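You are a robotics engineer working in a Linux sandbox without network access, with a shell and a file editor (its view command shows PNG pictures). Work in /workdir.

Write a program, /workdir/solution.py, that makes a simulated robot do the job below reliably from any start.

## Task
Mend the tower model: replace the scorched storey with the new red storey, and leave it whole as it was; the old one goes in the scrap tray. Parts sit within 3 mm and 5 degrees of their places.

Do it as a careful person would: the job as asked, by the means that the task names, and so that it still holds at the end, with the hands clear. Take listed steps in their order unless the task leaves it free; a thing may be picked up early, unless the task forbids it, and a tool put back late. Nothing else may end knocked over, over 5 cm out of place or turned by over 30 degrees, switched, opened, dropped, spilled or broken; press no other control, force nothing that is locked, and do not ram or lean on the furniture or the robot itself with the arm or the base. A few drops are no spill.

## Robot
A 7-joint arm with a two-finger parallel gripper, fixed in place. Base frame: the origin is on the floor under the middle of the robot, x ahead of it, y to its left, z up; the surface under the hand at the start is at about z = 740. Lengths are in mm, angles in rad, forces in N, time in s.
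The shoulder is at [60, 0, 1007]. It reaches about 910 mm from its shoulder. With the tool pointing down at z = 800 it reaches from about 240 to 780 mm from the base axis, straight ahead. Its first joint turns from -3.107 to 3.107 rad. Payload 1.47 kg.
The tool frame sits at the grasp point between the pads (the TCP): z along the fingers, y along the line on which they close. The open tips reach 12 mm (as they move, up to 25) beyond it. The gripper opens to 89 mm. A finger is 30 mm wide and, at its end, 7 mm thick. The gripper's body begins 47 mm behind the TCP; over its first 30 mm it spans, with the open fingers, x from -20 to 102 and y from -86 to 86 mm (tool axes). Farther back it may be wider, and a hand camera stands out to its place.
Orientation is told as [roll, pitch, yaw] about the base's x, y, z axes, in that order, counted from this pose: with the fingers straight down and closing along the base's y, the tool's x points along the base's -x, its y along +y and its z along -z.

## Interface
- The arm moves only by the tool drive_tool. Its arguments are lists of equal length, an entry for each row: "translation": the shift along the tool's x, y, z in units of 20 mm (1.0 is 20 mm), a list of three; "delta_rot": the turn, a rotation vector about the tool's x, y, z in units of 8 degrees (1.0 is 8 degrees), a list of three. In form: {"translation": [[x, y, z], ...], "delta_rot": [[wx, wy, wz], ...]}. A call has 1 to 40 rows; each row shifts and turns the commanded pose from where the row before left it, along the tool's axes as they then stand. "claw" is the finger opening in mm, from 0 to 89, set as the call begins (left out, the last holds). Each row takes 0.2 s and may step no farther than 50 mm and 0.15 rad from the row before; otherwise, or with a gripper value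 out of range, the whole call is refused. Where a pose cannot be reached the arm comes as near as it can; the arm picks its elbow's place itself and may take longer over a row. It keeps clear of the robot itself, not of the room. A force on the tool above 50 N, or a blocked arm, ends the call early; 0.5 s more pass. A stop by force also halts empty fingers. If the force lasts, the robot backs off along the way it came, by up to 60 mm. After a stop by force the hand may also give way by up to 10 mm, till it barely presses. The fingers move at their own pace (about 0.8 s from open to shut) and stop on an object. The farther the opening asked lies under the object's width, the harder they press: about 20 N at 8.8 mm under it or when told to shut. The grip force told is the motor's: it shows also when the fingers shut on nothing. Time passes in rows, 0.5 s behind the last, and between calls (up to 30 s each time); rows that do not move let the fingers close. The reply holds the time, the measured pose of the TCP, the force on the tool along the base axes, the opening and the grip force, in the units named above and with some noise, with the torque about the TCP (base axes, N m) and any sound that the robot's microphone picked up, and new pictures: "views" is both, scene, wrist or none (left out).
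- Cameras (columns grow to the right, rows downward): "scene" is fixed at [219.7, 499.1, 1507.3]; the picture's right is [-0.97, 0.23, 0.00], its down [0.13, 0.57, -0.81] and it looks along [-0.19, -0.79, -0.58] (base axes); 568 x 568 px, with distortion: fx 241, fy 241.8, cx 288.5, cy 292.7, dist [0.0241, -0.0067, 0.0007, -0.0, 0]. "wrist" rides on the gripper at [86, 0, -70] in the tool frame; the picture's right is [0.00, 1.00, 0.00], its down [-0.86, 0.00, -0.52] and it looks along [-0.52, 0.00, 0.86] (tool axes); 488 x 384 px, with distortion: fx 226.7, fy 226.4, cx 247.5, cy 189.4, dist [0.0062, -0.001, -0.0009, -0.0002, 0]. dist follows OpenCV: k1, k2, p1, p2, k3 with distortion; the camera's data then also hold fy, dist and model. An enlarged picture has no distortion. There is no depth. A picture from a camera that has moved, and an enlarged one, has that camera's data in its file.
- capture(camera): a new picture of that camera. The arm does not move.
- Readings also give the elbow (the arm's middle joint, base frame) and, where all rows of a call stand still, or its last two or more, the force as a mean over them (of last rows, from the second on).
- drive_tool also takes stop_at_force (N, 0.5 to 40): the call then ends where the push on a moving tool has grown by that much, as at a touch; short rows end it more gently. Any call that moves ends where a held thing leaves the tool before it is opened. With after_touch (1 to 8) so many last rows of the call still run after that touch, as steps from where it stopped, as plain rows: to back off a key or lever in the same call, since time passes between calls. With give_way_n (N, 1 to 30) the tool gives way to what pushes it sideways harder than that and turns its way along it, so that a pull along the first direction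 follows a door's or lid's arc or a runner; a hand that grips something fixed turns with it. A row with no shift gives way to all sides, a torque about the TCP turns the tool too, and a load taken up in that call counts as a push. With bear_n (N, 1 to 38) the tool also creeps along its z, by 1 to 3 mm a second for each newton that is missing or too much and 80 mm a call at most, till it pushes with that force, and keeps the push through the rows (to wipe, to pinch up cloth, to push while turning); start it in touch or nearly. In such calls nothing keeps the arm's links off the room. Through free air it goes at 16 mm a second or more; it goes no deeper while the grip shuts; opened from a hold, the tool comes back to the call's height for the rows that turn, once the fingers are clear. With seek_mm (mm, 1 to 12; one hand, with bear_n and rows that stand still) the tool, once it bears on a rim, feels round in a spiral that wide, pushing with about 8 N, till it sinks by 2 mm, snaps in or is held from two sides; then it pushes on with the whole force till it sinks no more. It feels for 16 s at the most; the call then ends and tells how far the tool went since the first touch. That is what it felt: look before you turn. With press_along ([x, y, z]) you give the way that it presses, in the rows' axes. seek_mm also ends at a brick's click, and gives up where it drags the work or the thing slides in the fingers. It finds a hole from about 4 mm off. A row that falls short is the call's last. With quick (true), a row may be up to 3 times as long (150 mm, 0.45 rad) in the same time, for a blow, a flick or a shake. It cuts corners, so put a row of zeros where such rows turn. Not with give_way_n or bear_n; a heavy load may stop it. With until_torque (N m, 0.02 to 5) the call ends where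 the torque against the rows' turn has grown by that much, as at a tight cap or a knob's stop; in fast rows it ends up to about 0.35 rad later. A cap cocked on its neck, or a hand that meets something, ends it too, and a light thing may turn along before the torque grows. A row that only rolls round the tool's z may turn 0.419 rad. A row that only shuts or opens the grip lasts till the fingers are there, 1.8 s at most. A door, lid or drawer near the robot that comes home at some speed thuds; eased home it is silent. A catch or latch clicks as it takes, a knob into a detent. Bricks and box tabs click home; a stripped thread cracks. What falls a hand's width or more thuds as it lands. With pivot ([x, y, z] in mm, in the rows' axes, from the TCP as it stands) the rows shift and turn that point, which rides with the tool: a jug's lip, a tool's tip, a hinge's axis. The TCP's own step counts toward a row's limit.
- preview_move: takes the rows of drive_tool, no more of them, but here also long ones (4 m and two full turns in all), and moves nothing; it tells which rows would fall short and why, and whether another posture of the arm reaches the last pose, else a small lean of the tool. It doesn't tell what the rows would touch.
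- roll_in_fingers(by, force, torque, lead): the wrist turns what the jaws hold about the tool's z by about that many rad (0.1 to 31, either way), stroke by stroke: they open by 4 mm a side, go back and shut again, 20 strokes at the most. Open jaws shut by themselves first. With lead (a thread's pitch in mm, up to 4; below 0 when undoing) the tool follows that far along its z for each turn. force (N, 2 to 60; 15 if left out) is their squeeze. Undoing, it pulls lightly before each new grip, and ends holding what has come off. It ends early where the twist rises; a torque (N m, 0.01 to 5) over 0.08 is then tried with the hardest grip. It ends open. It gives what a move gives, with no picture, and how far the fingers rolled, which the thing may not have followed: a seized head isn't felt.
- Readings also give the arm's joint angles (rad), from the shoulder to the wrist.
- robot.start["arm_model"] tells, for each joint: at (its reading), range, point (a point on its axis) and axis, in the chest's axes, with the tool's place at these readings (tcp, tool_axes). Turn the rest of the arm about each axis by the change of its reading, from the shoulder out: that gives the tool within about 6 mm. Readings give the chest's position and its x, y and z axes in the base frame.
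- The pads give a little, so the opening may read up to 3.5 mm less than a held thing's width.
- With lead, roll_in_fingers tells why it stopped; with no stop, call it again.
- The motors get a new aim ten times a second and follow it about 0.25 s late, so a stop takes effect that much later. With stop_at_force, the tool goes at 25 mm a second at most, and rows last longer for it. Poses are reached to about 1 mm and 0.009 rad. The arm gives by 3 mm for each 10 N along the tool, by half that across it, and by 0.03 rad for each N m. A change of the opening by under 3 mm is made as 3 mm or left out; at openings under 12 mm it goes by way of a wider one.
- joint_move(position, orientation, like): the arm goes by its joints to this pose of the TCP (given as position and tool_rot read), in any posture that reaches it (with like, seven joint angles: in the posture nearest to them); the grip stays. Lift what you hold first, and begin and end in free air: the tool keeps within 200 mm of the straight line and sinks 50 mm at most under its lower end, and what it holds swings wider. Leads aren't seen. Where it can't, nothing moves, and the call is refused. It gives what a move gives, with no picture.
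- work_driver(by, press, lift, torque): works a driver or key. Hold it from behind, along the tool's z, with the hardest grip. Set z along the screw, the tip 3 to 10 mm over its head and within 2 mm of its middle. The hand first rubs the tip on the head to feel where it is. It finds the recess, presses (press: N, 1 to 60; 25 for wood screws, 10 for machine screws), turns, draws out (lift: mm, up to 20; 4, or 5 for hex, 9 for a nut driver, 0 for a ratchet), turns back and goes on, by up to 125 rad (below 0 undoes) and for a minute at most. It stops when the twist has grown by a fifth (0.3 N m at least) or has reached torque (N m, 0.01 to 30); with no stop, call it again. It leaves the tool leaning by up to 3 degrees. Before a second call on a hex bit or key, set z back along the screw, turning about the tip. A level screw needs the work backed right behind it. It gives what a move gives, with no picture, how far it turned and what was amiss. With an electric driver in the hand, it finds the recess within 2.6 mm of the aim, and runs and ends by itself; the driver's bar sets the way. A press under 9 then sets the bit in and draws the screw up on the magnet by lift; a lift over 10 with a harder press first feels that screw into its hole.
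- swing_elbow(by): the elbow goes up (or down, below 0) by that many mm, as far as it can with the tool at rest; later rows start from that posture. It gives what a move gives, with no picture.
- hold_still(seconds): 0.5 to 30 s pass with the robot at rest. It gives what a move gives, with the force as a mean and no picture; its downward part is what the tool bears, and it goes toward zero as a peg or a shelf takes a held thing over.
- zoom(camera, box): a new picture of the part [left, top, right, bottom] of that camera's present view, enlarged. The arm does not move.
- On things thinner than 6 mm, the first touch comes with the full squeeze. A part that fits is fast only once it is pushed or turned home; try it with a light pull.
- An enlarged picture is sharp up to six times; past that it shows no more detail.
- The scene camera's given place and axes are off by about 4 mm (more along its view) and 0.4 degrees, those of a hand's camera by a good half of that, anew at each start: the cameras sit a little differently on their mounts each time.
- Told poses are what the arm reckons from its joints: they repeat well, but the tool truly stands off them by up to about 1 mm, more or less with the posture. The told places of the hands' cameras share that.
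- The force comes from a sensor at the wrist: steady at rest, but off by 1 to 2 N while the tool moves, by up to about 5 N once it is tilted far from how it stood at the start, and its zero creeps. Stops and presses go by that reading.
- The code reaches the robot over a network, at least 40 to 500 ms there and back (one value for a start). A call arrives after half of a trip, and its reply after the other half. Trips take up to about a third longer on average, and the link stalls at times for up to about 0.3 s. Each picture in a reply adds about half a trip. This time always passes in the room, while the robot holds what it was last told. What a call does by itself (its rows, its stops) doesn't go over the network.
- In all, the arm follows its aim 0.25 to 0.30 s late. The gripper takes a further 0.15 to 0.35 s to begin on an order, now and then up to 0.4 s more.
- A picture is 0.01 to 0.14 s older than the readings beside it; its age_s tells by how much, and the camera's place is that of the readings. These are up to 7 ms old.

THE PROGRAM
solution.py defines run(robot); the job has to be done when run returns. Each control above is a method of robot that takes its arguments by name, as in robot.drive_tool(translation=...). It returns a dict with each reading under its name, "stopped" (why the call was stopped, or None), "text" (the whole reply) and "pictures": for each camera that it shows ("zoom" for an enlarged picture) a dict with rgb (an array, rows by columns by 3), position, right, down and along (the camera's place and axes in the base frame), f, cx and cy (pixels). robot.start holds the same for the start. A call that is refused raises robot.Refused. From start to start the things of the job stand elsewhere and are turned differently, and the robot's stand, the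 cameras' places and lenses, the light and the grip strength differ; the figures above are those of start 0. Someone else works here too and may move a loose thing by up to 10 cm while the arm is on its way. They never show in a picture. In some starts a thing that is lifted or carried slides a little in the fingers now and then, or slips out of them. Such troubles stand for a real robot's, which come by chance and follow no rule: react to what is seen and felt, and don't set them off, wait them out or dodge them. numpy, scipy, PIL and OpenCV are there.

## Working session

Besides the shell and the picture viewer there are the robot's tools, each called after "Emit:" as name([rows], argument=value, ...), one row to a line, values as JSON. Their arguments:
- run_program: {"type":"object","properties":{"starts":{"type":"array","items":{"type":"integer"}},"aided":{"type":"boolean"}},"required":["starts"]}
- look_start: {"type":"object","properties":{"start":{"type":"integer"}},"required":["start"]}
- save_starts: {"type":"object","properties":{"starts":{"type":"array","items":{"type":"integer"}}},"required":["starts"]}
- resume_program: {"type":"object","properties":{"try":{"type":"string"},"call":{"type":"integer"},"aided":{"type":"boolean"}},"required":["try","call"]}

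Start 0 reads:
time_s: 0.0
position: [361.9, -288.4, 1153.0]
tool_rot: [0.0, 0.0, 0.0]
wrist_force: [0.0, 0.0, 0.0]
torque: [0.0, 0.0, 0.0]
opening: 88.9
gripper_force: 0.1
joint angles: [-0.497, -0.171, -0.23, 1.684, -0.038, 1.623, 2.414]
elbow: [55.1, -11.0, 1304.0]
chest position: [0.0, -0.0, 1007.1]
chest axes: [[1.0, 0.0, 0.0], [0.0, 1.0, 0.0], [0.0, 0.0, 1.0]]
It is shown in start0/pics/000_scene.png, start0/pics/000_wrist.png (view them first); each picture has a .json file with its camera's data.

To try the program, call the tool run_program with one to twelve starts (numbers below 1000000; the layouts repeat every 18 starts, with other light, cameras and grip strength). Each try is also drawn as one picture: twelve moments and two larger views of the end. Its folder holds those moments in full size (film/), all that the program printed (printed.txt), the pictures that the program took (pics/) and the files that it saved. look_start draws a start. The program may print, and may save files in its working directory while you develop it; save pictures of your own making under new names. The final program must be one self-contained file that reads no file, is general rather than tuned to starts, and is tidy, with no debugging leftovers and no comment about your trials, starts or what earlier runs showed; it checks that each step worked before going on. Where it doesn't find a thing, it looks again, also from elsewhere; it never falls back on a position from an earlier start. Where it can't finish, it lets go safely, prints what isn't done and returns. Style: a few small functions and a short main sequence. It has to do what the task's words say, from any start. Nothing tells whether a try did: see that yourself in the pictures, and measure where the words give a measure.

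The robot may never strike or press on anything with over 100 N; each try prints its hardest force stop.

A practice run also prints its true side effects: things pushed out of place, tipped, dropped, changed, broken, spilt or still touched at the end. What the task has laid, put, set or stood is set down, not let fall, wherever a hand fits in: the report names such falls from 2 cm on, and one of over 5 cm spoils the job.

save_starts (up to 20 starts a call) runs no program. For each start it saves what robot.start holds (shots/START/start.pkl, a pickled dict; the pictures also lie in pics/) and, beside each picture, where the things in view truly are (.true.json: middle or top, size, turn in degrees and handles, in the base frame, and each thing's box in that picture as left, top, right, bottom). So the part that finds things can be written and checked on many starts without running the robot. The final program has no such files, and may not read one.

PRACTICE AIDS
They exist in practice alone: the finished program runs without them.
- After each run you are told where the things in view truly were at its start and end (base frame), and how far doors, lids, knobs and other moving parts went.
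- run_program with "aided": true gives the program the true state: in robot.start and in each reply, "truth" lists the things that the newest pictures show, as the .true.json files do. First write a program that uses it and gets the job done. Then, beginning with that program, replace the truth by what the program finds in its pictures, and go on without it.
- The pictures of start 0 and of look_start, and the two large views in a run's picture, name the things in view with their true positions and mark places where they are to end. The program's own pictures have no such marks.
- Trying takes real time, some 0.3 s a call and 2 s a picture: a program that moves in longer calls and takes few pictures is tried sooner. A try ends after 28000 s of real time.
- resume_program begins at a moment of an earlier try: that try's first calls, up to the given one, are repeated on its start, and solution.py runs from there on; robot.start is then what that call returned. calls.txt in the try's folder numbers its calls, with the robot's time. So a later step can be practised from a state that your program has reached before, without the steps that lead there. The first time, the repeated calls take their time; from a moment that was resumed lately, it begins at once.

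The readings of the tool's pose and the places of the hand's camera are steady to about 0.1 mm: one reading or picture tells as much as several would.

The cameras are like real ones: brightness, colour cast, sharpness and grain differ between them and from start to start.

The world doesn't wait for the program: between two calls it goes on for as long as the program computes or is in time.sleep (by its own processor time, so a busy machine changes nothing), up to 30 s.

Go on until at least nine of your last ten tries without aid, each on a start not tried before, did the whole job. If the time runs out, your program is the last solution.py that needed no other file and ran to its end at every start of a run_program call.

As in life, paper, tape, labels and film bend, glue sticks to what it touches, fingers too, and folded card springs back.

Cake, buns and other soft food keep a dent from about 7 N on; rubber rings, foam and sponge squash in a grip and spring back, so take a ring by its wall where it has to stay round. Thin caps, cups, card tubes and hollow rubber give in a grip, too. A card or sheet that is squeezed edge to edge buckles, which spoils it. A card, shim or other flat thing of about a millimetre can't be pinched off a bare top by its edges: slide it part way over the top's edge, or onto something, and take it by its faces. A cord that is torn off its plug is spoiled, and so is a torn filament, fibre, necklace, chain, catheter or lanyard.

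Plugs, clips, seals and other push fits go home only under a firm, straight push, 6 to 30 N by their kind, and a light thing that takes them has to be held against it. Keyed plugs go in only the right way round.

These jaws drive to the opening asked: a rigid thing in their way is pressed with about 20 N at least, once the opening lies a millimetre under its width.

```bash
cd /workdir; ls -laR . | head -50; cat start0/pics/*.json
```

```text
.:
total 16
drwxr-xr-x  4 agent agent 4096 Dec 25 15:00 .
drwxr-xr-x 22 root  root  4096 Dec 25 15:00 ..
drwxr-xr-x  2 agent agent 4096 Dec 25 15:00 pics
drwxr-xr-x  3 agent agent 4096 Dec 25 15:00 start0

./pics:
total 8
drwxr-xr-x 2 agent agent 4096 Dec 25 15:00 .
drwxr-xr-x 4 agent agent 4096 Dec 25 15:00 ..

./start0:
total 12
drwxr-xr-x 3 agent agent 4096 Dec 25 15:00 .
drwxr-xr-x 4 agent agent 4096 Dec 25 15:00 ..
drwxr-xr-x 2 agent agent 4096 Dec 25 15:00 pics

./start0/pics:
total 692
drwxr-xr-x 2 agent agent   4096 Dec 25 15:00 .
drwxr-xr-x 3 agent agent   4096 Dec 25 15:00 ..
-rw-r--r-- 1 agent agent    271 Jan  1  1970 000_scene.json
-rw-r--r-- 1 agent agent 404401 Jan  1  1970 000_scene.png
-rw-r--r-- 1 agent agent    271 Jan  1  1970 000_wrist.json
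-rw-r--r-- 1 agent agent 284339 Jan  1  1970 000_wrist.png
{"position": [219.7, 499.1, 1507.3], "right": [-0.9731, 0.2304, 0.0], "down": [0.1342, 0.5667, -0.8129], "along": [-0.1873, -0.791, -0.5824], "f": 241.0, "cx": 288.5, "cy": 292.7, "fy": 241.8, "dist": [0.0241, -0.0067, 0.0007, -0.0, 0], "model": "radial", "age_s": 0.124}{"position": [275.6, -289.6, 1222.8], "right": [0.0006, 1.0, 0.001], "down": [0.8553, -0.001, 0.5182], "along": [0.5182, 0.0005, -0.8553], "f": 226.7, "cx": 247.5, "cy": 189.4, "fy": 226.4, "dist": [0.0062, -0.001, -0.0009, -0.0002, 0], "model": "radial", "age_s": 0.039}
```

View /workdir/start0/pics/000_scene.png

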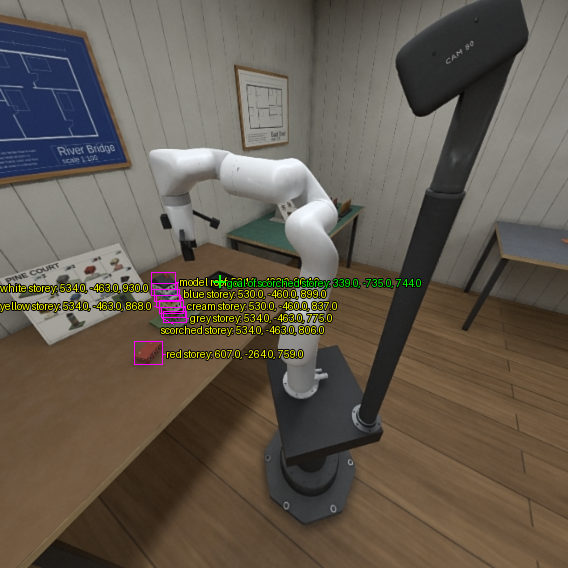

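View /workdir/start0/pics/000_wrist.png

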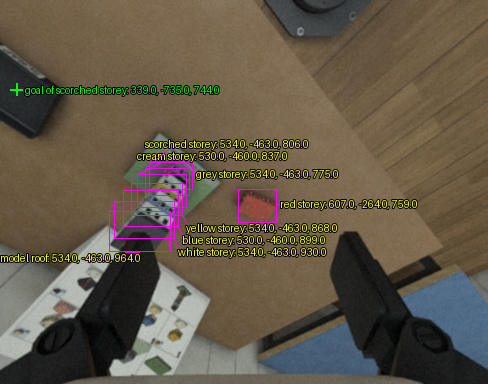

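Emit:
save_starts(starts=[0,1,2,3,4,5,6,7,8,9,10,11,12,13,14,15,16,17])

```text
shots/0: start.pkl, pics/000_scene.true.json, pics/000_wrist.true.json
shots/1: start.pkl, pics/000_scene.true.json, pics/000_wrist.true.json
shots/2: start.pkl, pics/000_scene.true.json, pics/000_wrist.true.json
shots/3: start.pkl, pics/000_scene.true.json, pics/000_wrist.true.json
shots/4: start.pkl, pics/000_scene.true.json, pics/000_wrist.true.json
shots/5: start.pkl, pics/000_scene.true.json, pics/000_wrist.true.json
shots/6: start.pkl, pics/000_scene.true.json, pics/000_wrist.true.json
shots/7: start.pkl, pics/000_scene.true.json, pics/000_wrist.true.json
shots/8: start.pkl, pics/000_scene.true.json, pics/000_wrist.true.json
shots/9: start.pkl, pics/000_scene.true.json, pics/000_wrist.true.json
shots/10: start.pkl, pics/000_scene.true.json, pics/000_wrist.true.json
shots/11: start.pkl, pics/000_scene.true.json, pics/000_wrist.true.json
shots/12: start.pkl, pics/000_scene.true.json, pics/000_wrist.true.json
shots/13: start.pkl, pics/000_scene.true.json, pics/000_wrist.true.json
shots/14: start.pkl, pics/000_scene.true.json, pics/000_wrist.true.json
shots/15: start.pkl, pics/000_scene.true.json, pics/000_wrist.true.json
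shots/16: start.pkl, pics/000_scene.true.json, pics/000_wrist.true.json
shots/17: start.pkl, pics/000_scene.true.json, pics/000_wrist.true.json
```

```bash
cd /workdir; ls -R shots | head -30; cat shots/0/pics/*.true.json; python3 -c "
import pickle
d=pickle.load(open('shots/0/start.pkl','rb'))
for k,v in d.items():
    if k!='pictures': print(k,v)
for k,v in d['pictures'].items(): print(k,{a:(b if a!='rgb' else b.shape) for a,b in v.items()})
"; nproc; python3 -V; python3 -c "import cv2,scipy,numpy;print(cv2.__version__,scipy.__version__,numpy.__version__)"; pip list 2>/dev/null
```

```text
shots:
0
1
10
11
12
13
14
15
16
17
2
3
4
5
6
7
8
9

shots/0:
pics
start.pkl

shots/0/pics:
000_scene.json
000_scene.png
000_scene.true.json
000_wrist.json
000_wrist.png
{"time_s": 0.0, "things": [{"name": "grey storey", "centre": [534.0, -463.0, 775.0], "size": [54.0, 80.0, 39.0], "yaw": -135.0, "tilt": 0, "foot_top_z": [756.0, 795.0], "box": [163, 311, 186, 322]}, {"name": "red storey", "centre": [607.0, -264.0, 759.0], "size": [54.0, 80.0, 39.0], "yaw": -27.0, "tilt": 0, "foot_top_z": [740.0, 779.0], "box": [134, 341, 162, 364]}, {"name": "cream storey", "centre": [530.0, -460.0, 837.0], "size": [54.0, 90.0, 39.0], "yaw": -135.0, "tilt": 0, "foot_top_z": [818.0, 857.0], "box": [159, 300, 183, 313]}, {"name": "yellow storey", "centre": [534.0, -463.0, 868.0], "size": [54.0, 80.0, 39.0], "yaw": -135.0, "tilt": 0, "foot_top_z": [849.0, 888.0], "box": [156, 295, 180, 307]}, {"name": "blue storey", "centre": [530.0, -460.0, 899.0], "size": [54.0, 90.0, 39.0], "yaw": -135.0, "tilt": 0, "foot_top_z": [880.0, 919.0], "box": [154, 289, 179, 301]}, {"name": "white storey", "centre": [534.0, -463.0, 930.0], "size": [54.0, 80.0, 39.0], "yaw": -135.0, "tilt": 0, "foot_top_z": [911.0, 950.0],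 "box": [151, 283, 177, 295]}, {"name": "model roof", "centre": [534.0, -463.0, 964.0], "size": [54.0, 88.0, 44.0], "yaw": -135.0, "tilt": 0, "foot_top_z": [942.0, 986.0], "box": [151, 272, 175, 289]}, {"name": "scorched storey", "centre": [534.0, -463.0, 806.0], "size": [54.0, 80.0, 39.0], "yaw": -135.0, "tilt": 0, "foot_top_z": [787.0, 826.0], "box": [161, 307, 185, 317]}, {"name": "scrap tray", "top": [339.0, -735.0, 744.0], "size": [132.0, 122.0], "yaw": -135.0}]}{"time_s": 0.0, "things": [{"name": "grey storey", "centre": [534.0, -463.0, 775.0], "size": [54.0, 80.0, 39.0], "yaw": -135.0, "tilt": 0, "foot_top_z": [756.0, 795.0], "box": [149, 162, 192, 189]}, {"name": "red storey", "centre": [607.0, -264.0, 759.0], "size": [54.0, 80.0, 39.0], "yaw": -27.0, "tilt": 0, "foot_top_z": [740.0, 779.0], "box": [238, 189, 276, 222]}, {"name": "cream storey", "centre": [530.0, -460.0, 837.0], "size": [54.0, 90.0, 39.0], "yaw": -135.0, "tilt": 0, "foot_top_z": [818.0, 857.0], "box": [137, 174, 186, 207]}, {"name": "yellow storey", "centre": [534.0, -463.0, 868.0], "size": [54.0, 80.0, 39.0], "yaw": -135.0, "tilt": 0, "foot_top_z": [849.0, 888.0], "box": [131, 183, 182, 215]}, {"name": "blue storey", "centre": [530.0, -460.0, 899.0], "size": [54.0, 90.0, 39.0], "yaw": -135.0, "tilt": 0, "foot_top_z": [880.0, 919.0], "box": [123, 190, 178, 226]}, {"name": "white storey", "centre": [534.0, -463.0, 930.0], "size": [54.0, 80.0, 39.0], "yaw": -135.0, "tilt": 0, "foot_top_z": [911.0, 950.0], "box": [114, 201, 174, 238]}, {"name": "model roof", "centre": [534.0, -463.0, 964.0], "size": [54.0, 88.0, 44.0], "yaw": -135.0, "tilt": 0, "foot_top_z": [942.0, 986.0], "box": [109, 211, 170, 251]}, {"name": "scorched storey", "centre": [534.0, -463.0, 806.0], "size": [54.0, 80.0, 39.0], "yaw":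 -135.0, "tilt": 0, "foot_top_z": [787.0, 826.0], "box": [145, 168, 189, 195]}, {"name": "scrap tray", "top": [339.0, -735.0, 744.0], "size": [132.0, 122.0], "yaw": -135.0}]}stopped None
text time_s: 0.0
position: [361.9, -288.4, 1153.0]
tool_rot: [0.0, 0.0, 0.0]
wrist_force: [0.0, 0.0, 0.0]
torque: [0.0, 0.0, 0.0]
opening: 88.9
gripper_force: 0.1
joint angles: [-0.497, -0.171, -0.23, 1.684, -0.038, 1.623, 2.414]
elbow: [55.1, -11.0, 1304.0]
chest position: [0.0, -0.0, 1007.1]
chest axes: [[1.0, 0.0, 0.0], [0.0, 1.0, 0.0], [0.0, 0.0, 1.0]]
time_s 0.0
position [361.9, -288.4, 1153.0]
tool_rot [0.0, 0.0, 0.0]
wrist_force [0.0, 0.0, 0.0]
torque [0.0, 0.0, 0.0]
opening 88.9
gripper_force 0.1
joint angles [-0.497, -0.171, -0.23, 1.684, -0.038, 1.623, 2.414]
elbow [55.1, -11.0, 1304.0]
chest position [0.0, -0.0, 1007.1]
chest axes [[1.0, 0.0, 0.0], [0.0, 1.0, 0.0], [0.0, 0.0, 1.0]]
arm_model {'at': [-0.49829, -0.17104, -0.23073, 1.68459, -0.03857, 1.62368, 2.41362], 'range': [[-3.05433, 3.05433], [-2.02458, 2.05949], [-3.05433, 3.05433], [-0.05236, 3.15905], [-3.05433, 3.05433], [-1.65806, 3.10669], [-3.05433, 3.05433]], 'point': [[60.0, 0.0, 0.0], [60.0, 0.0, 0.0], [16.2, 23.8, 288.7], [54.7, -10.8, 297.4], [305.0, -237.8, 392.8], [305.0, -237.8, 392.8], [361.8, -288.3, 295.8]], 'axis': [[0.0, 0.0, 1.0], [0.4779, 0.8784, 0.0], [-0.1495, 0.0813, 0.9854], [0.6631, 0.7475, 0.0389], [0.7457, -0.6642, 0.0528], [0.6651, 0.7467, 0.0004], [0.0003, 0.0003, -1.0]], 'slides': [False, False, False, False, False, False, False], 'tcp': [361.8, -288.3, 146.0], 'tool_axes': [[-1.0, -0.0003, -0.0003], [-0.0003, 1.0, 0.0003], [0.0003, 0.0003, -1.0]]}
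scene {'position': array([ 219.7,  499.1, 1507.3]), 'right': array([-0.9731,  0.2304,  0.    ]), 'down': array([ 0.1342,  0.5667, -0.8129]), 'along': array([-0.1873, -0.791 , -0.5824]), 'f': 241.0, 'cx': 288.5, 'cy': 292.7, 'fy': 241.8, 'dist': array([ 0.0241, -0.0067,  0.0007, -0.    ,  0.    ]), 'model': 'radial', 'age_s': 0.124, 'rgb': (568, 568, 3)}
wrist {'position': array([ 275.6, -289.6, 1222.8]), 'right': array([6.e-04, 1.e+00, 1.e-03]), 'down': array([ 0.8553, -0.001 ,  0.5182]), 'along': array([ 5.182e-01,  5.000e-04, -8.553e-01]), 'f': 226.7, 'cx': 247.5, 'cy': 189.4, 'fy': 226.4, 'dist': array([ 0.0062, -0.001 , -0.0009, -0.0002,  0.    ]), 'model': 'radial', 'age_s': 0.039, 'rgb': (384, 488, 3)}
2
Python 3.13.15
4.12.0 1.16.1 2.3.5
```

```bash
cd /workdir; cat > show.py <<'E'
import json,pickle,sys
for s in range(18):
    d=pickle.load(open(f'shots/{s}/start.pkl','rb'))
    T={}
    for c in('scene','wrist'):
        for t in json.load(open(f'shots/{s}/pics/000_{c}.true.json'))['things']: T[t['name']]=t
    print('==',s,d['position'],d['tool_rot'],d['chest position'],d['pictures']['scene']['position'])
    L=sorted(T.values(),key=lambda t:t.get('centre',t.get('top'))[2])
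    for t in L: print('   ',t['name'],t.get('centre',t.get('top')),t['size'],t['yaw'],t.get('foot_top_z'))
E
python3 show.py | sed 's/\.0//g'
python3 -c "
import pickle,numpy as np,cv2
for c in('wrist','scene'):
    ims=[pickle.load(open(f'shots/{s}/start.pkl','rb'))['pictures'][c]['rgb'] for s in range(18)]
    print([i.shape for i in ims])
    h,w=ims[0].shape[:2]
    ims=[cv2.resize(i,(w,h)) for i in ims]
    for k in range(2):
        cv2.imwrite(f'pics/m_{c}{k}.png',np.vstack([np.hstack(ims[9*k+3*r:9*k+3*r+3]) for r in range(3)])[...,::-1])
"
```

```text
== 0 [361.9, -288.4, 1153] [0, 0, 0] [0, -0, 1007.1] [ 219.7  499.1 1507.3]
    scrap tray [339, -735, 744] [132, 122] -135 None
    red storey [607, -264, 759] [54, 80, 39] -27 [740, 779]
    grey storey [534, -463, 775] [54, 80, 39] -135 [756, 795]
    scorched storey [534, -463, 806] [54, 80, 39] -135 [787, 826]
    cream storey [530, -460, 837] [54, 90, 39] -135 [818, 857]
    yellow storey [534, -463, 868] [54, 80, 39] -135 [849, 888]
    blue storey [530, -460, 899] [54, 90, 39] -135 [880, 919]
    white storey [534, -463, 930] [54, 80, 39] -135 [911, 950]
    model roof [534, -463, 964] [54, 88, 44] -135 [942, 986]
== 1 [341.1, -187.2, 1201] [-002, 0, 002] [0, -0, 1007] [ 219.9  499.1 1507.1]
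    scrap tray [269, -665, 744] [132, 122] -135 None
    red storey [567, -214, 759] [54, 80, 39] 147 [740, 779]
    grey storey [463, -392, 775] [54, 80, 39] -135 [756, 795]
    scorched storey [463, -392, 806] [54, 80, 39] -135 [787, 826]
    cream storey [460, -389, 837] [54, 90, 39] -135 [818, 857]
    yellow storey [463, -392, 868] [54, 80, 39] -135 [849, 888]
    blue storey [460, -389, 899] [54, 90, 39] -135 [880, 919]
    white storey [463, -392, 930] [54, 80, 39] -135 [911, 950]
    model roof [463, -392, 964] [54, 88, 44] -135 [942, 986]
== 2 [438, -148.7, 1133] [0, 0, 0] [0, 0, 1006.9] [  50.9 -499.9 1347.1]
    scrap tray [304, -629, 744] [132, 122] -135 None
    tower baseboard [499, -357, 752] [170, 150, 24] -135 [740, 764]
    red storey [627, -83, 759] [54, 80, 39] -162 [740, 779]
    grey storey [499, -357, 775] [54, 80, 39] -135 [756, 795]
    scorched storey [499, -357, 806] [54, 80, 39] -135 [787, 826]
    cream storey [495, -354, 837] [54, 90, 39] -135 [818, 857]
    yellow storey [499, -357, 868] [54, 80, 39] -135 [849, 888]
    blue storey [495, -354, 899] [54, 90, 39] -135 [880, 919]
    white storey [499, -357, 930] [54, 80, 39] -135 [911, 950]
    model roof [498, -357, 964] [54, 88, 44] -135 [942, 986]
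== 3 [176.4, -324.2, 1215.1] [002, 0, 0] [-0.2, -0.1, 1007] [ 400.4  648.9 1348. ]
    scrap tray [304, -629, 744] [132, 122] -135 None
    red storey [590, -203, 759] [54, 80, 39] -172 [740, 779]
    grey storey [499, -357, 775] [54, 80, 39] -135 [756, 795]
    scorched storey [499, -357, 806] [54, 80, 39] -135 [787, 826]
    cream storey [495, -354, 837] [54, 90, 39] -135 [818, 857]
    yellow storey [499, -357, 868] [54, 80, 39] -135 [849, 888]
    blue storey [495, -354, 899] [54, 90, 39] -135 [880, 919]
    white storey [499, -357, 930] [54, 80, 39] -135 [911, 950]
    model roof [498, -357, 964] [54, 88, 44] -135 [942, 986]
== 4 [60, -489.4, 1133.5] [0, 0, 0] [0.1, -0.1, 1007.1] [ 400.3  498.8 1347.7]
    scrap tray [304, -629, 744] [132, 122] -135 None
    red storey [574, -184, 759] [54, 80, 39] 138 [740, 779]
    grey storey [499, -357, 775] [54, 80, 39] -135 [756, 795]
    scorched storey [499, -357, 806] [54, 80, 39] -135 [787, 826]
    cream storey [495, -354, 837] [54, 90, 39] -135 [818, 857]
    yellow storey [499, -357, 868] [54, 80, 39] -135 [849, 888]
    blue storey [495, -354, 899] [54, 90, 39] -135 [880, 919]
    white storey [499, -357, 930] [54, 80, 39] -135 [911, 950]
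    model roof [498, -357, 964] [54, 88, 44] -135 [942, 986]
== 5 [390.7, -28.1, 1160] [0, 0, 0] [0.1, -0.2, 1006.9] [  50.4 -499.4 1507. ]
    scrap tray [339, -665, 744] [132, 122] -135 None
    red storey [525, -169, 759] [54, 80, 39] 118 [740, 779]
    grey storey [534, -392, 775] [54, 80, 39] -135 [756, 795]
    scorched storey [534, -392, 806] [54, 80, 39] -135 [787, 826]
    cream storey [530, -389, 837] [54, 90, 39] -135 [818, 857]
    yellow storey [534, -392, 868] [54, 80, 39] -135 [849, 888]
    blue storey [530, -389, 899] [54, 90, 39] -135 [880, 919]
    white storey [534, -392, 930] [54, 80, 39] -135 [911, 950]
    model roof [534, -392, 964] [54, 88, 44] -135 [942, 986]
== 6 [376.1, -202.5, 1148.2] [0, 0, 0] [0.1, -0.2, 1007.1] [ 220.5 -499.5 1347. ]
    scrap tray [375, -629, 744] [132, 122] -135 None
    red storey [738, -186, 759] [54, 80, 39] -81 [740, 779]
    grey storey [569, -357, 775] [54, 80, 39] -135 [756, 795]
    scorched storey [569, -357, 806] [54, 80, 39] -135 [787, 826]
    cream storey [566, -354, 837] [54, 90, 39] -135 [818, 857]
    yellow storey [569, -357, 868] [54, 80, 39] -135 [849, 888]
    blue storey [566, -354, 899] [54, 90, 39] -135 [880, 919]
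    white storey [569, -357, 930] [54, 80, 39] -135 [911, 950]
    model roof [569, -357, 964] [54, 88, 44] -135 [942, 986]
== 7 [105.4, -377.3, 1200.8] [0, 0, 0] [-0, 0, 1007] [ 400.2  648.9 1507.5]
    scrap tray [304, -700, 744] [132, 122] -135 None
    red storey [600, -279, 759] [54, 80, 39] 173 [740, 779]
    grey storey [499, -428, 775] [54, 80, 39] -135 [756, 795]
    scorched storey [499, -428, 806] [54, 80, 39] -135 [787, 826]
    cream storey [495, -424, 837] [54, 90, 39] -135 [818, 857]
    yellow storey [499, -428, 868] [54, 80, 39] -135 [849, 888]
    blue storey [495, -424, 899] [54, 90, 39] -135 [880, 919]
    white storey [499, -428, 930] [54, 80, 39] -135 [911, 950]
    model roof [498, -428, 964] [54, 88, 44] -135 [942, 986]
== 8 [126.4, -370.8, 1214.5] [0, 0, 0] [-0.1, 0.2, 1007.1] [ 219.9  498.8 1347.6]
    scrap tray [304, -629, 744] [132, 122] -135 None
    red storey [542, -128, 759] [54, 80, 39] 54 [740, 779]
    grey storey [499, -357, 775] [54, 80, 39] -135 [756, 795]
    scorched storey [499, -357, 806] [54, 80, 39] -135 [787, 826]
    cream storey [495, -354, 837] [54, 90, 39] -135 [818, 857]
    yellow storey [499, -357, 868] [54, 80, 39] -135 [849, 888]
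    blue storey [495, -354, 899] [54, 90, 39] -135 [880, 919]
    white storey [499, -357, 930] [54, 80, 39] -135 [911, 950]
    model roof [498, -357, 964] [54, 88, 44] -135 [942, 986]
== 9 [433.3, -152, 1134.7] [0, -002, -002] [-0.3, -0, 1007.1] [ 399.8  498.9 1347.4]
    scrap tray [304, -629, 744] [132, 122] -135 None
    tower baseboard [499, -357, 752] [170, 150, 24] -135 [740, 764]
    red storey [614, -259, 759] [54, 80, 39] 58 [740, 779]
    grey storey [499, -357, 775] [54, 80, 39] -135 [756, 795]
    scorched storey [499, -357, 806] [54, 80, 39] -135 [787, 826]
    cream storey [495, -354, 837] [54, 90, 39] -135 [818, 857]
    yellow storey [499, -357, 868] [54, 80, 39] -135 [849, 888]
    blue storey [495, -354, 899] [54, 90, 39] -135 [880, 919]
    white storey [499, -357, 930] [54, 80, 39] -135 [911, 950]
    model roof [498, -357, 964] [54, 88, 44] -135 [942, 986]
== 10 [421.5, -28.4, 1148] [0, 0, -002] [0.1, -0, 1007] [  50.7 -499.8 1507. ]
    scrap tray [304, -629, 744] [132, 122] -135 None
    red storey [651, -244, 759] [54, 80, 39] 99 [740, 779]
    grey storey [499, -357, 775] [54, 80, 39] -135 [756, 795]
    scorched storey [499, -357, 806] [54, 80, 39] -135 [787, 826]
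    cream storey [495, -354, 837] [54, 90, 39] -135 [818, 857]
    yellow storey [499, -357, 868] [54, 80, 39] -135 [849, 888]
    blue storey [495, -354, 899] [54, 90, 39] -135 [880, 919]
    white storey [499, -357, 930] [54, 80, 39] -135 [911, 950]
    model roof [498, -357, 964] [54, 88, 44] -135 [942, 986]
== 11 [242.3, -325.6, 1145.2] [0, 002, 0] [0.1, 0, 1007.1] [ 400.1  498.8 1347.6]
    scrap tray [375, -629, 744] [132, 122] -135 None
    red storey [620, -163, 759] [54, 80, 39] 74 [740, 779]
    grey storey [569, -357, 775] [54, 80, 39] -135 [756, 795]
    scorched storey [569, -357, 806] [54, 80, 39] -135 [787, 826]
    cream storey [566, -354, 837] [54, 90, 39] -135 [818, 857]
    yellow storey [569, -357, 868] [54, 80, 39] -135 [849, 888]
    blue storey [566, -354, 899] [54, 90, 39] -135 [880, 919]
    white storey [569, -357, 930] [54, 80, 39] -135 [911, 950]
    model roof [569, -357, 964] [54, 88, 44] -135 [942, 986]
== 12 [318.3, -35.8, 1203.8] [0, 0, 002] [-0.1, -0, 1006.8] [  50.8 -649.5 1347.1]
    scrap tray [375, -700, 744] [132, 122] -135 None
    red storey [613, -269, 759] [54, 80, 39] -161 [740, 779]
    grey storey [569, -428, 775] [54, 80, 39] -135 [756, 795]
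    scorched storey [569, -428, 806] [54, 80, 39] -135 [787, 826]
    cream storey [566, -424, 837] [54, 90, 39] -135 [818, 857]
    yellow storey [569, -428, 868] [54, 80, 39] -135 [849, 888]
    blue storey [566, -424, 899] [54, 90, 39] -135 [880, 919]
    white storey [569, -428, 930] [54, 80, 39] -135 [911, 950]
    model roof [569, -428, 964] [54, 88, 44] -135 [942, 986]
== 13 [84.4, -382.8, 1220.2] [002, 0, 0] [-0.1, -0.1, 1007.1] [ 399.6  499.  1507.4]
    scrap tray [304, -629, 744] [132, 122] -135 None
    red storey [382, -181, 759] [54, 80, 39] 32 [740, 779]
    grey storey [499, -357, 775] [54, 80, 39] -135 [756, 795]
    scorched storey [499, -357, 806] [54, 80, 39] -135 [787, 826]
    cream storey [495, -354, 837] [54, 90, 39] -135 [818, 857]
    yellow storey [499, -357, 868] [54, 80, 39] -135 [849, 888]
    blue storey [495, -354, 899] [54, 90, 39] -135 [880, 919]
    white storey [499, -357, 930] [54, 80, 39] -135 [911, 950]
    model roof [498, -357, 964] [54, 88, 44] -135 [942, 986]
== 14 [92.9, -434.5, 1118.7] [0, 0, 0] [0.2, -0.1, 1007] [ 399.8  648.9 1347.4]
    scrap tray [304, -629, 744] [132, 122] -135 None
    red storey [611, -252, 759] [54, 80, 39] 17 [740, 779]
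    grey storey [499, -357, 775] [54, 80, 39] -135 [756, 795]
    scorched storey [499, -357, 806] [54, 80, 39] -135 [787, 826]
    cream storey [495, -354, 837] [54, 90, 39] -135 [818, 857]
    yellow storey [499, -357, 868] [54, 80, 39] -135 [849, 888]
    blue storey [495, -354, 899] [54, 90, 39] -135 [880, 919]
    white storey [499, -357, 930] [54, 80, 39] -135 [911, 950]
    model roof [498, -357, 964] [54, 88, 44] -135 [942, 986]
== 15 [177.6, -428.9, 1134.5] [002, 0, 003] [0, 0.2, 1007] [ 220.1  498.9 1347.4]
    scrap tray [339, -735, 744] [132, 122] -135 None
    red storey [621, -195, 759] [54, 80, 39] 123 [740, 779]
    grey storey [534, -463, 775] [54, 80, 39] -135 [756, 795]
    scorched storey [534, -463, 806] [54, 80, 39] -135 [787, 826]
    cream storey [530, -460, 837] [54, 90, 39] -135 [818, 857]
    yellow storey [534, -463, 868] [54, 80, 39] -135 [849, 888]
    blue storey [530, -460, 899] [54, 90, 39] -135 [880, 919]
    white storey [534, -463, 930] [54, 80, 39] -135 [911, 950]
    model roof [534, -463, 964] [54, 88, 44] -135 [942, 986]
== 16 [351.6, -196.8, 1172.8] [0, 0, 002] [-0, -0.1, 1006.8] [ 220.1  498.8 1347.7]
    scrap tray [339, -594, 744] [132, 122] -135 None
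    red storey [669, -245, 759] [54, 80, 39] -155 [740, 779]
    grey storey [534, -322, 775] [54, 80, 39] -135 [756, 795]
    scorched storey [534, -322, 806] [54, 80, 39] -135 [787, 826]
    cream storey [530, -318, 837] [54, 90, 39] -135 [818, 857]
    yellow storey [534, -322, 868] [54, 80, 39] -135 [849, 888]
    blue storey [530, -318, 899] [54, 90, 39] -135 [880, 919]
    white storey [534, -322, 930] [54, 80, 39] -135 [911, 950]
    model roof [534, -322, 964] [54, 88, 44] -135 [942, 986]
== 17 [381.4, -88.6, 1139.8] [0, 0, 002] [-0, 0.2, 1006.9] [  50.8 -499.6 1347.2]
    scrap tray [375, -700, 744] [132, 122] -135 None
    red storey [529, -259, 759] [54, 80, 39] -128 [740, 779]
    grey storey [569, -428, 775] [54, 80, 39] -135 [756, 795]
    scorched storey [569, -428, 806] [54, 80, 39] -135 [787, 826]
    cream storey [566, -424, 837] [54, 90, 39] -135 [818, 857]
    yellow storey [569, -428, 868] [54, 80, 39] -135 [849, 888]
    blue storey [566, -424, 899] [54, 90, 39] -135 [880, 919]
    white storey [569, -428, 930] [54, 80, 39] -135 [911, 950]
    model roof [569, -428, 964] [54, 88, 44] -135 [942, 986]
[(384, 488, 3), (384, 488, 3), (384, 488, 3), (384, 488, 3), (384, 488, 3), (384, 488, 3), (384, 488, 3), (384, 488, 3), (384, 488, 3), (384, 488, 3), (384, 488, 3), (384, 488, 3), (384, 488, 3), (384, 488, 3), (384, 488, 3), (384, 488, 3), (384, 488, 3), (384, 488, 3)]
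[(568, 568, 3), (568, 568, 3), (568, 568, 3), (568, 568, 3), (568, 568, 3), (568, 568, 3), (568, 568, 3), (568, 568, 3), (568, 568, 3), (568, 568, 3), (568, 568, 3), (568, 568, 3), (568, 568, 3), (568, 568, 3), (568, 568, 3), (568, 568, 3), (568, 568, 3), (568, 568, 3)]
```

View /workdir/pics/m_wrist0.png

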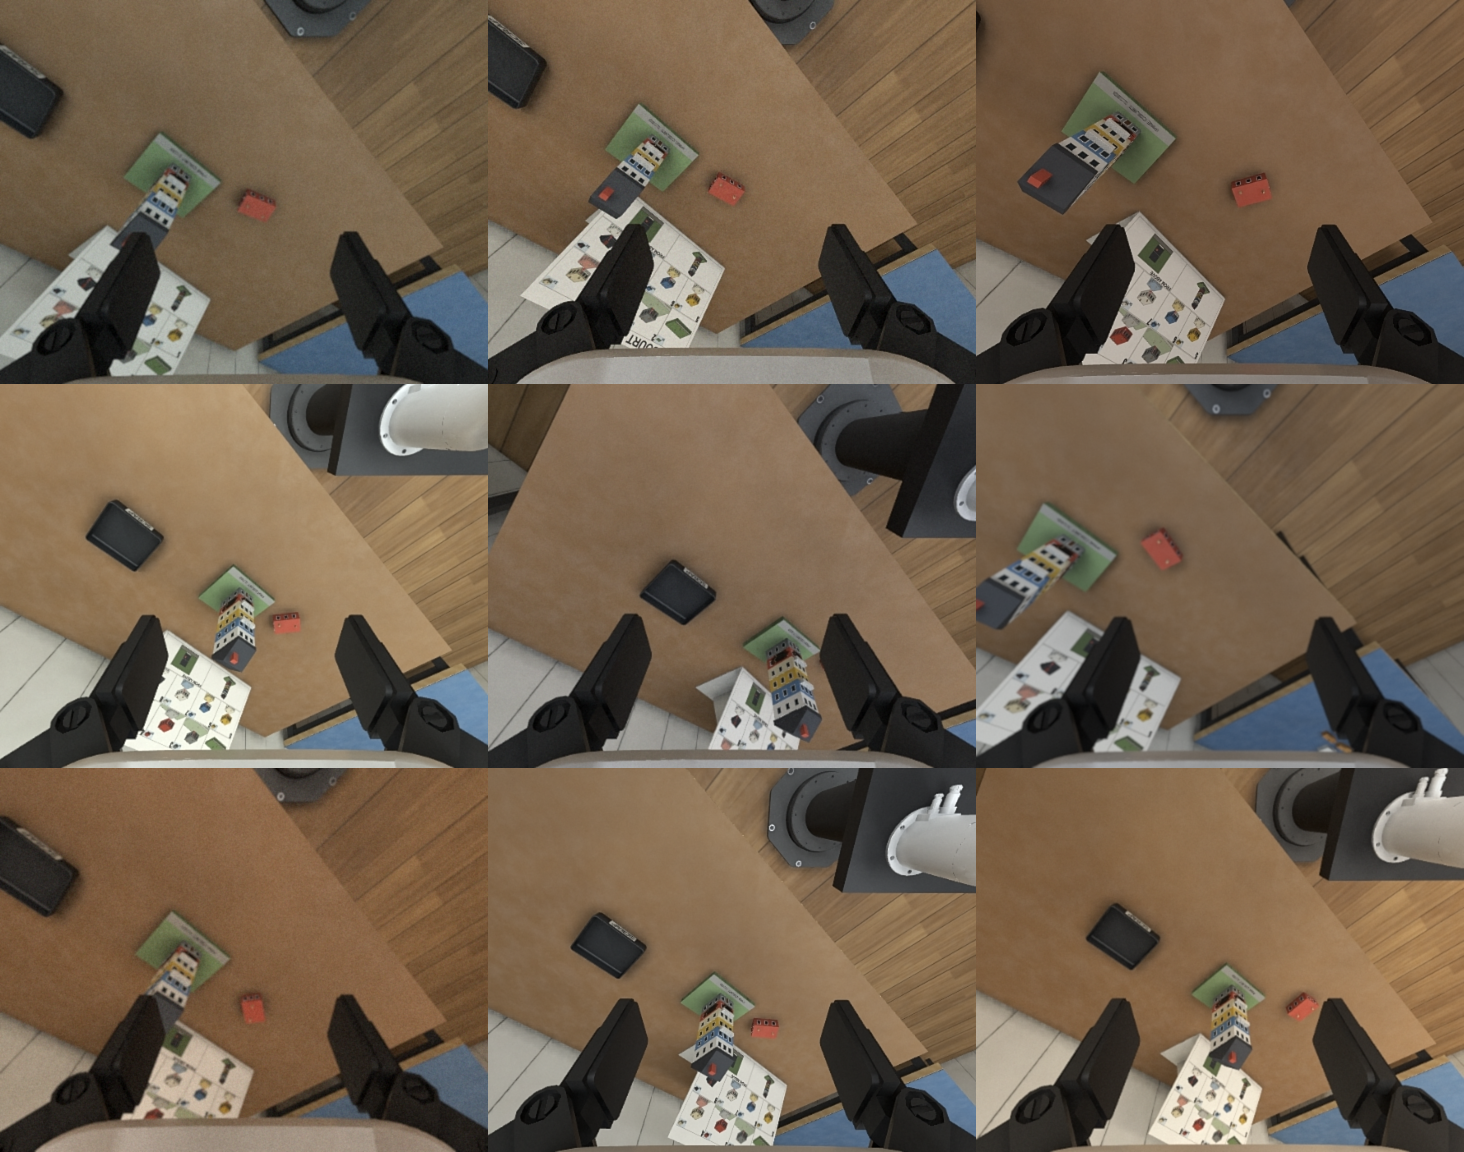

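View /workdir/pics/m_wrist1.png

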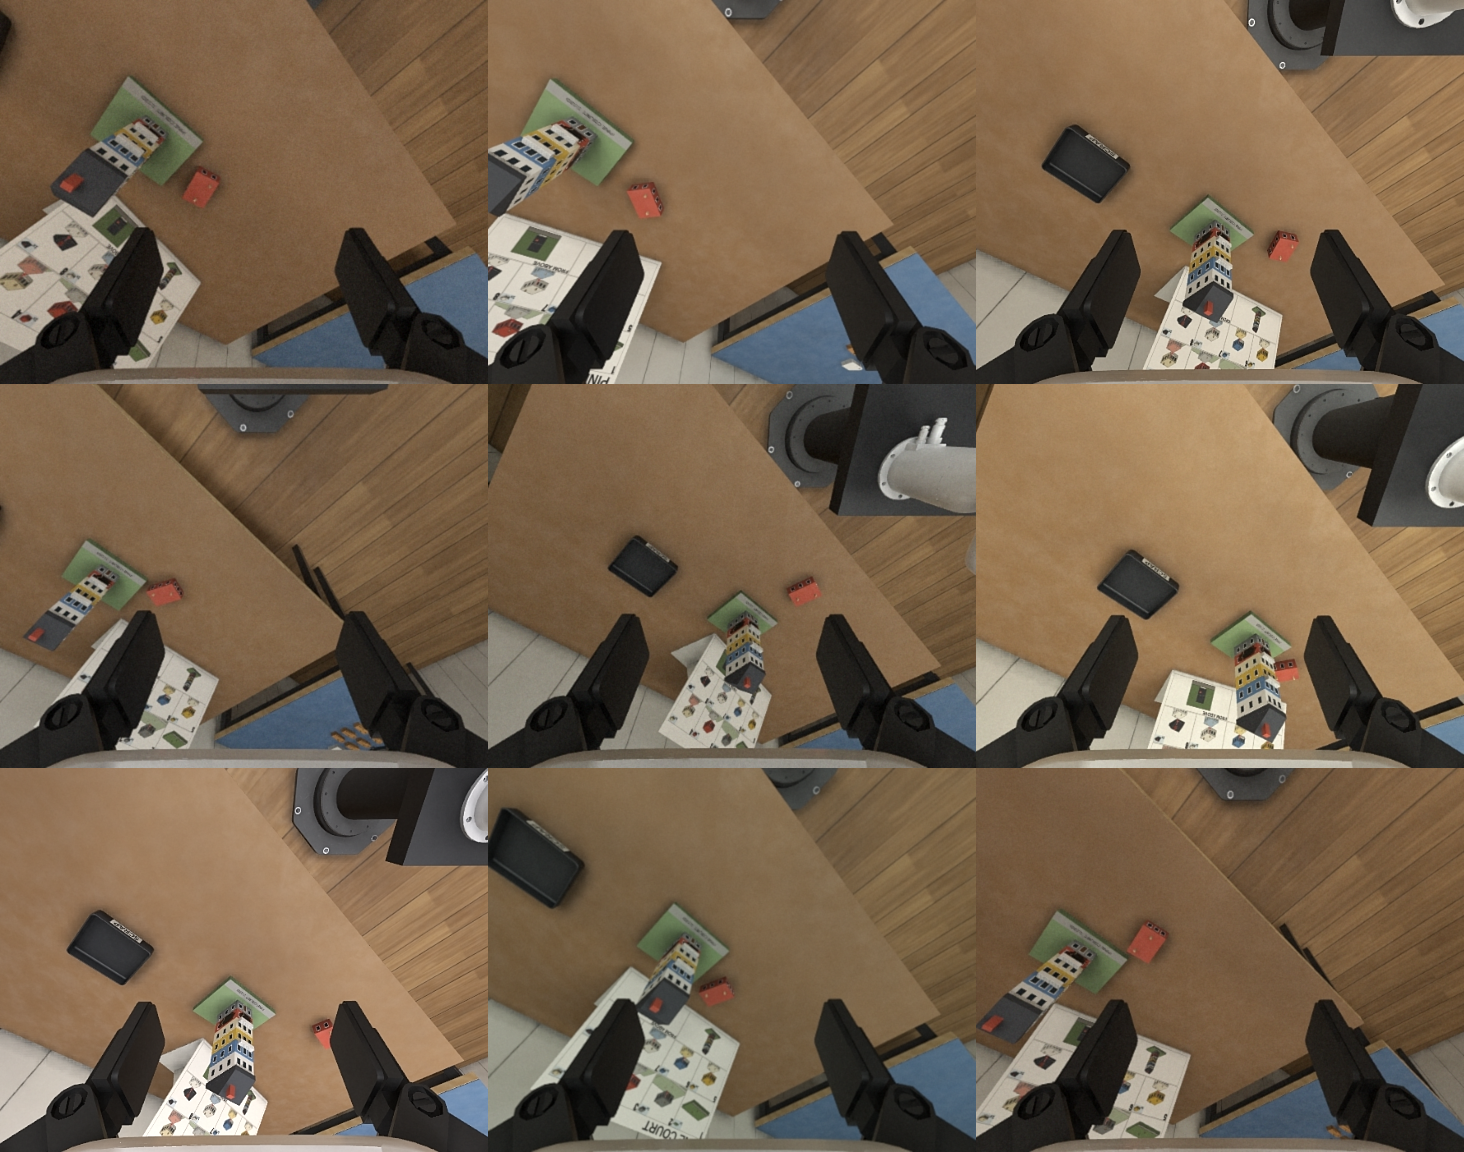

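```bash
cd /workdir; cat > lib0.py <<'E'
import numpy as np, cv2, pickle
from scipy.spatial.transform import Rotation as Rot
D0=np.diag([-1.,1,-1])
def Rof(rpy): return Rot.from_euler('xyz',rpy).as_matrix()@D0
def rpyof(R): return Rot.from_matrix(R@D0).as_euler('xyz')
def Rz(a): return Rot.from_euler('z',a).as_matrix()
def Ry(a): return Rot.from_euler('y',a).as_matrix()
def tool(yaw,tilt=0):
    "yaw: heading; tilt: fingers lean toward heading"
    return Rz(yaw)@Ry(-tilt)@D0
class Arm:
    def __init__(s,robot):
        s.r=robot; s.last=robot.start; s.p=np.array(s.last['position']); s.R=Rof(s.last['tool_rot'])
    def rows(s,p,R,step=40,ang=0.14):
        rv=Rot.from_matrix(s.R.T@R).as_rotvec(); d=np.array(p,float)-s.p
        n=int(max(1,np.ceil(np.linalg.norm(d)/step),np.ceil(np.linalg.norm(rv)/ang)))
        T=[];W=[];Rc=s.R
        for i in range(n):
            T.append((Rc.T@d/n/20).tolist());W.append((rv/n/np.radians(8)).tolist())
            Rc=Rc@Rot.from_rotvec(rv/n).as_matrix()
        return T,W
    def go(s,p,R,step=40,**k):
        T,W=s.rows(p,R,step)
        for i in range(0,len(T),40):
            o=s.r.drive_tool(translation=T[i:i+40],delta_rot=W[i:i+40],**k)
        s.last=o; s.p=np.array(o['position']); s.R=Rof(o['tool_rot'])
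        print('go',np.round(p,1),'->',o['position'],o['tool_rot'],o['wrist_force'],o['torque'],o['opening'],o['gripper_force'],o['stopped'],o['joint angles'])
        return o
def truth(o): return {t['name']:t for t in o['truth']}
E
cat > body.py <<'E'
def run(robot):
    a=Arm(robot)
    print(robot.start['truth'])
    T=truth(robot.start)
    c=np.array(T['grey storey']['centre']); h=np.radians(-45)
    u=np.array([np.cos(h),np.sin(h),0]); v=np.array([-u[1],u[0],0])
    def at(du,dv,z): p=c+du*u+dv*v; p[2]=z; return p
    a.go(at(-100,0,1120),tool(h))
    o=robot.capture(camera='wrist')
    print(o['text'])
    o=robot.zoom(camera='wrist',box=[150,100,350,300])
    print(o['text'],{k:v for k,v in o['pictures']['zoom'].items() if k!='rgb'},o['pictures']['zoom']['rgb'].shape)
    a.go(at(-130,0,1020),tool(h,0.5))
    a.go(at(-130,0,880),tool(h,0.6))
    o=robot.capture(camera='wrist')
    o=robot.zoom(camera='wrist',box=[150,50,350,250])
    a.go(at(-130,0,1060),tool(h,0.6))
    a.go(at(20,170,1060),tool(h,0.4))
    a.go(at(40,170,900),tool(h,0.3))
    o=robot.capture(camera='wrist')
    r=np.array(T['red storey']['centre'])
    a.go(r+[0,0,200],tool(h))
    a.go(r+[0,0,60],tool(h))
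    o=robot.capture(camera='wrist')
    o=robot.zoom(camera='wrist',box=[170,80,330,240])
E
cat lib0.py body.py > solution.py
```

```text
(no output)
```

Emit:
run_program(starts=[2], aided=true)

```text
start 2: the program ran to its end; ended at 16 s after 15 calls; force stops 0; side effects: none; picture: runs/002_start2/film.png
truly, at the start (base frame, mm): grey storey middle [499.0, -357.0, 775.0], turned -135.0 degrees; red storey middle [627.0, -83.0, 759.0], turned -162.0 degrees; cream storey middle [495.0, -354.0, 837.0], turned -135.0 degrees; yellow storey middle [499.0, -357.0, 868.0], turned -135.0 degrees; blue storey middle [495.0, -354.0, 899.0], turned -135.0 degrees; white storey middle [499.0, -357.0, 930.0], turned -135.0 degrees; model roof middle [498.0, -357.0, 964.0], turned -135.0 degrees; scorched storey middle [499.0, -357.0, 806.0], turned -135.0 degrees; scrap tray top [304.0, -629.0, 744.0], turned -135.0 degrees; tower baseboard middle [499.0, -357.0, 752.0], turned -135.0 degrees
truly, at the end (base frame, mm): grey storey middle [499.0, -357.0, 775.0], turned -135.0 degrees; red storey middle [627.0, -83.0, 759.0], turned -162.0 degrees; cream storey middle [495.0, -354.0, 837.0], turned -135.0 degrees; yellow storey middle [499.0, -357.0, 868.0], turned -135.0 degrees; blue storey middle [495.0, -354.0, 899.0], turned -135.0 degrees; white storey middle [499.0, -357.0, 930.0], turned -135.0 degrees; model roof middle [498.0, -357.0, 964.0], turned -135.0 degrees; scorched storey middle [499.0, -357.0, 806.0], turned -135.0 degrees; scrap tray top [304.0, -629.0, 744.0], turned -135.0 degrees; tower baseboard middle [499.0, -357.0, 752.0], turned -135.0 degrees; leaflet middle [927.0, -333.0, 873.0], turned -149.0 degrees
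ntre': [495.0, -354.0, 899.0], 'size': [54.0, 90.0, 39.0], 'yaw': -135.0, 'tilt': 0, 'foot_top_z': [880.0, 919.0]}, {'name': 'white storey', 'centre': [499.0, -357.0, 930.0], 'size': [54.0, 80.0, 39.0], 'yaw': -135.0, 'tilt': 0, 'foot_top_z': [911.0, 950.0]}, {'name': 'model roof', 'centre': [498.0, -357.0, 964.0], 'size': [54.0, 88.0, 44.0], 'yaw': -135.0, 'tilt': 0, 'foot_top_z': [942.0, 986.0]}, {'name': 'scorched storey', 'centre': [499.0, -357.0, 806.0], 'size': [54.0, 80.0, 39.0], 'yaw': -135.0, 'tilt': 0, 'foot_top_z': [787.0, 826.0]}, {'name': 'scrap tray', 'top': [304.0, -629.0, 744.0], 'size': [132.0, 122.0], 'yaw': -135.0}, {'name': 'tower baseboard', 'centre': [499.0, -357.0, 752.0], 'size': [170.0, 150.0, 24.0], 'yaw': -135.0, 'tilt': 0, 'foot_top_z': [740.0, 764.0]}]
go [ 428.3 -286.3 1120. ] -> [429.2, -286.1, 1119.7] [0.001, 0.0, -0.78] [0.1, -0.2, 0.1] [0.02, 0.01, 0.0] 88.8 0.1 None [-2.25, -0.262, 1.391, 1.621, 0.26, 1.569, 3.056]
taken
1.93 times; it has an f, cx and cy of its own {'position': array([ 368.1, -224.9, 1189.5]), 'right': array([0.704 , 0.7102, 0.0016]), 'down': array([ 0.6068, -0.6026,  0.5184]), 'along': array([ 0.3692, -0.364 , -0.8551]), 'f': 436.4, 'cx': 239.1, 'cy': 171.9, 'age_s': 0.105} (385, 488, 3)
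go [ 407.1 -265.1 1020. ] -> [406.3, -265.8, 1020.3] [-0.002, -0.496, -0.791] [-0.1, -0.3, -0.2] [0.07, -0.01, 0.01] 88.8 0.1 None [-1.662, -0.784, 0.892, 2.466, 0.822, 0.831, 2.695]
go [ 407.1 -265.1  880. ] -> [408.0, -265.2, 879.9] [0.002, -0.6, -0.786] [-0.2, -0.1, 0.4] [0.07, 0.0, 0.0] 88.8 0.0 None [-1.674, -0.298, 1.276, 2.665, 1.281, 0.038, 2.325]
go [ 407.1 -265.1 1060. ] -> [405.7, -263.8, 1059.8] [0.002, -0.604, -0.785] [-0.5, 0.1, -0.1] [0.02, -0.07, 0.01] 88.8 0.0 None [-1.609, -0.859, 0.808, 2.473, 0.86, 0.826, 2.665]
go [ 633.4 -250.9 1060. ] -> [633.6, -252.2, 1059.7] [-0.003, -0.398, -0.784] [-0.7, -0.1, -0.2] [0.01, -0.11, 0.02] 88.8 0.0 None [-2.449, -0.782, 1.611, 1.576, 0.806, 1.141, 3.067]
go [ 647.5 -265.1  900. ] -> [647.8, -265.1, 899.1] [-0.001, -0.304, -0.785] [-0.7, 0.2, -0.8] [-0.04, -0.1, 0.01] 88.8 0.1 None [-2.609, -0.953, 1.864, 1.648, 0.998, 0.986, 2.978]
go [627. -83. 959.] -> [628.7, -99.9, 954.0] [-0.002, -0.035, -0.784] [0.3, 0.1, -0.6] [0.0, 0.04, 0.0] 88.8 0.0 None [-2.475, -1.55, 1.084, 1.527, 1.571, 2.023, 3.06]
go [627. -83. 819.] -> [627.1, -83.3, 841.2] [0.0, 0.004, -0.777] [-0.4, -0.1, -0.2] [0.01, -0.06, 0.0] 88.8 0.1 None [-2.328, -1.536, 1.396, 1.662, 1.52, 1.744, 3.061]
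```

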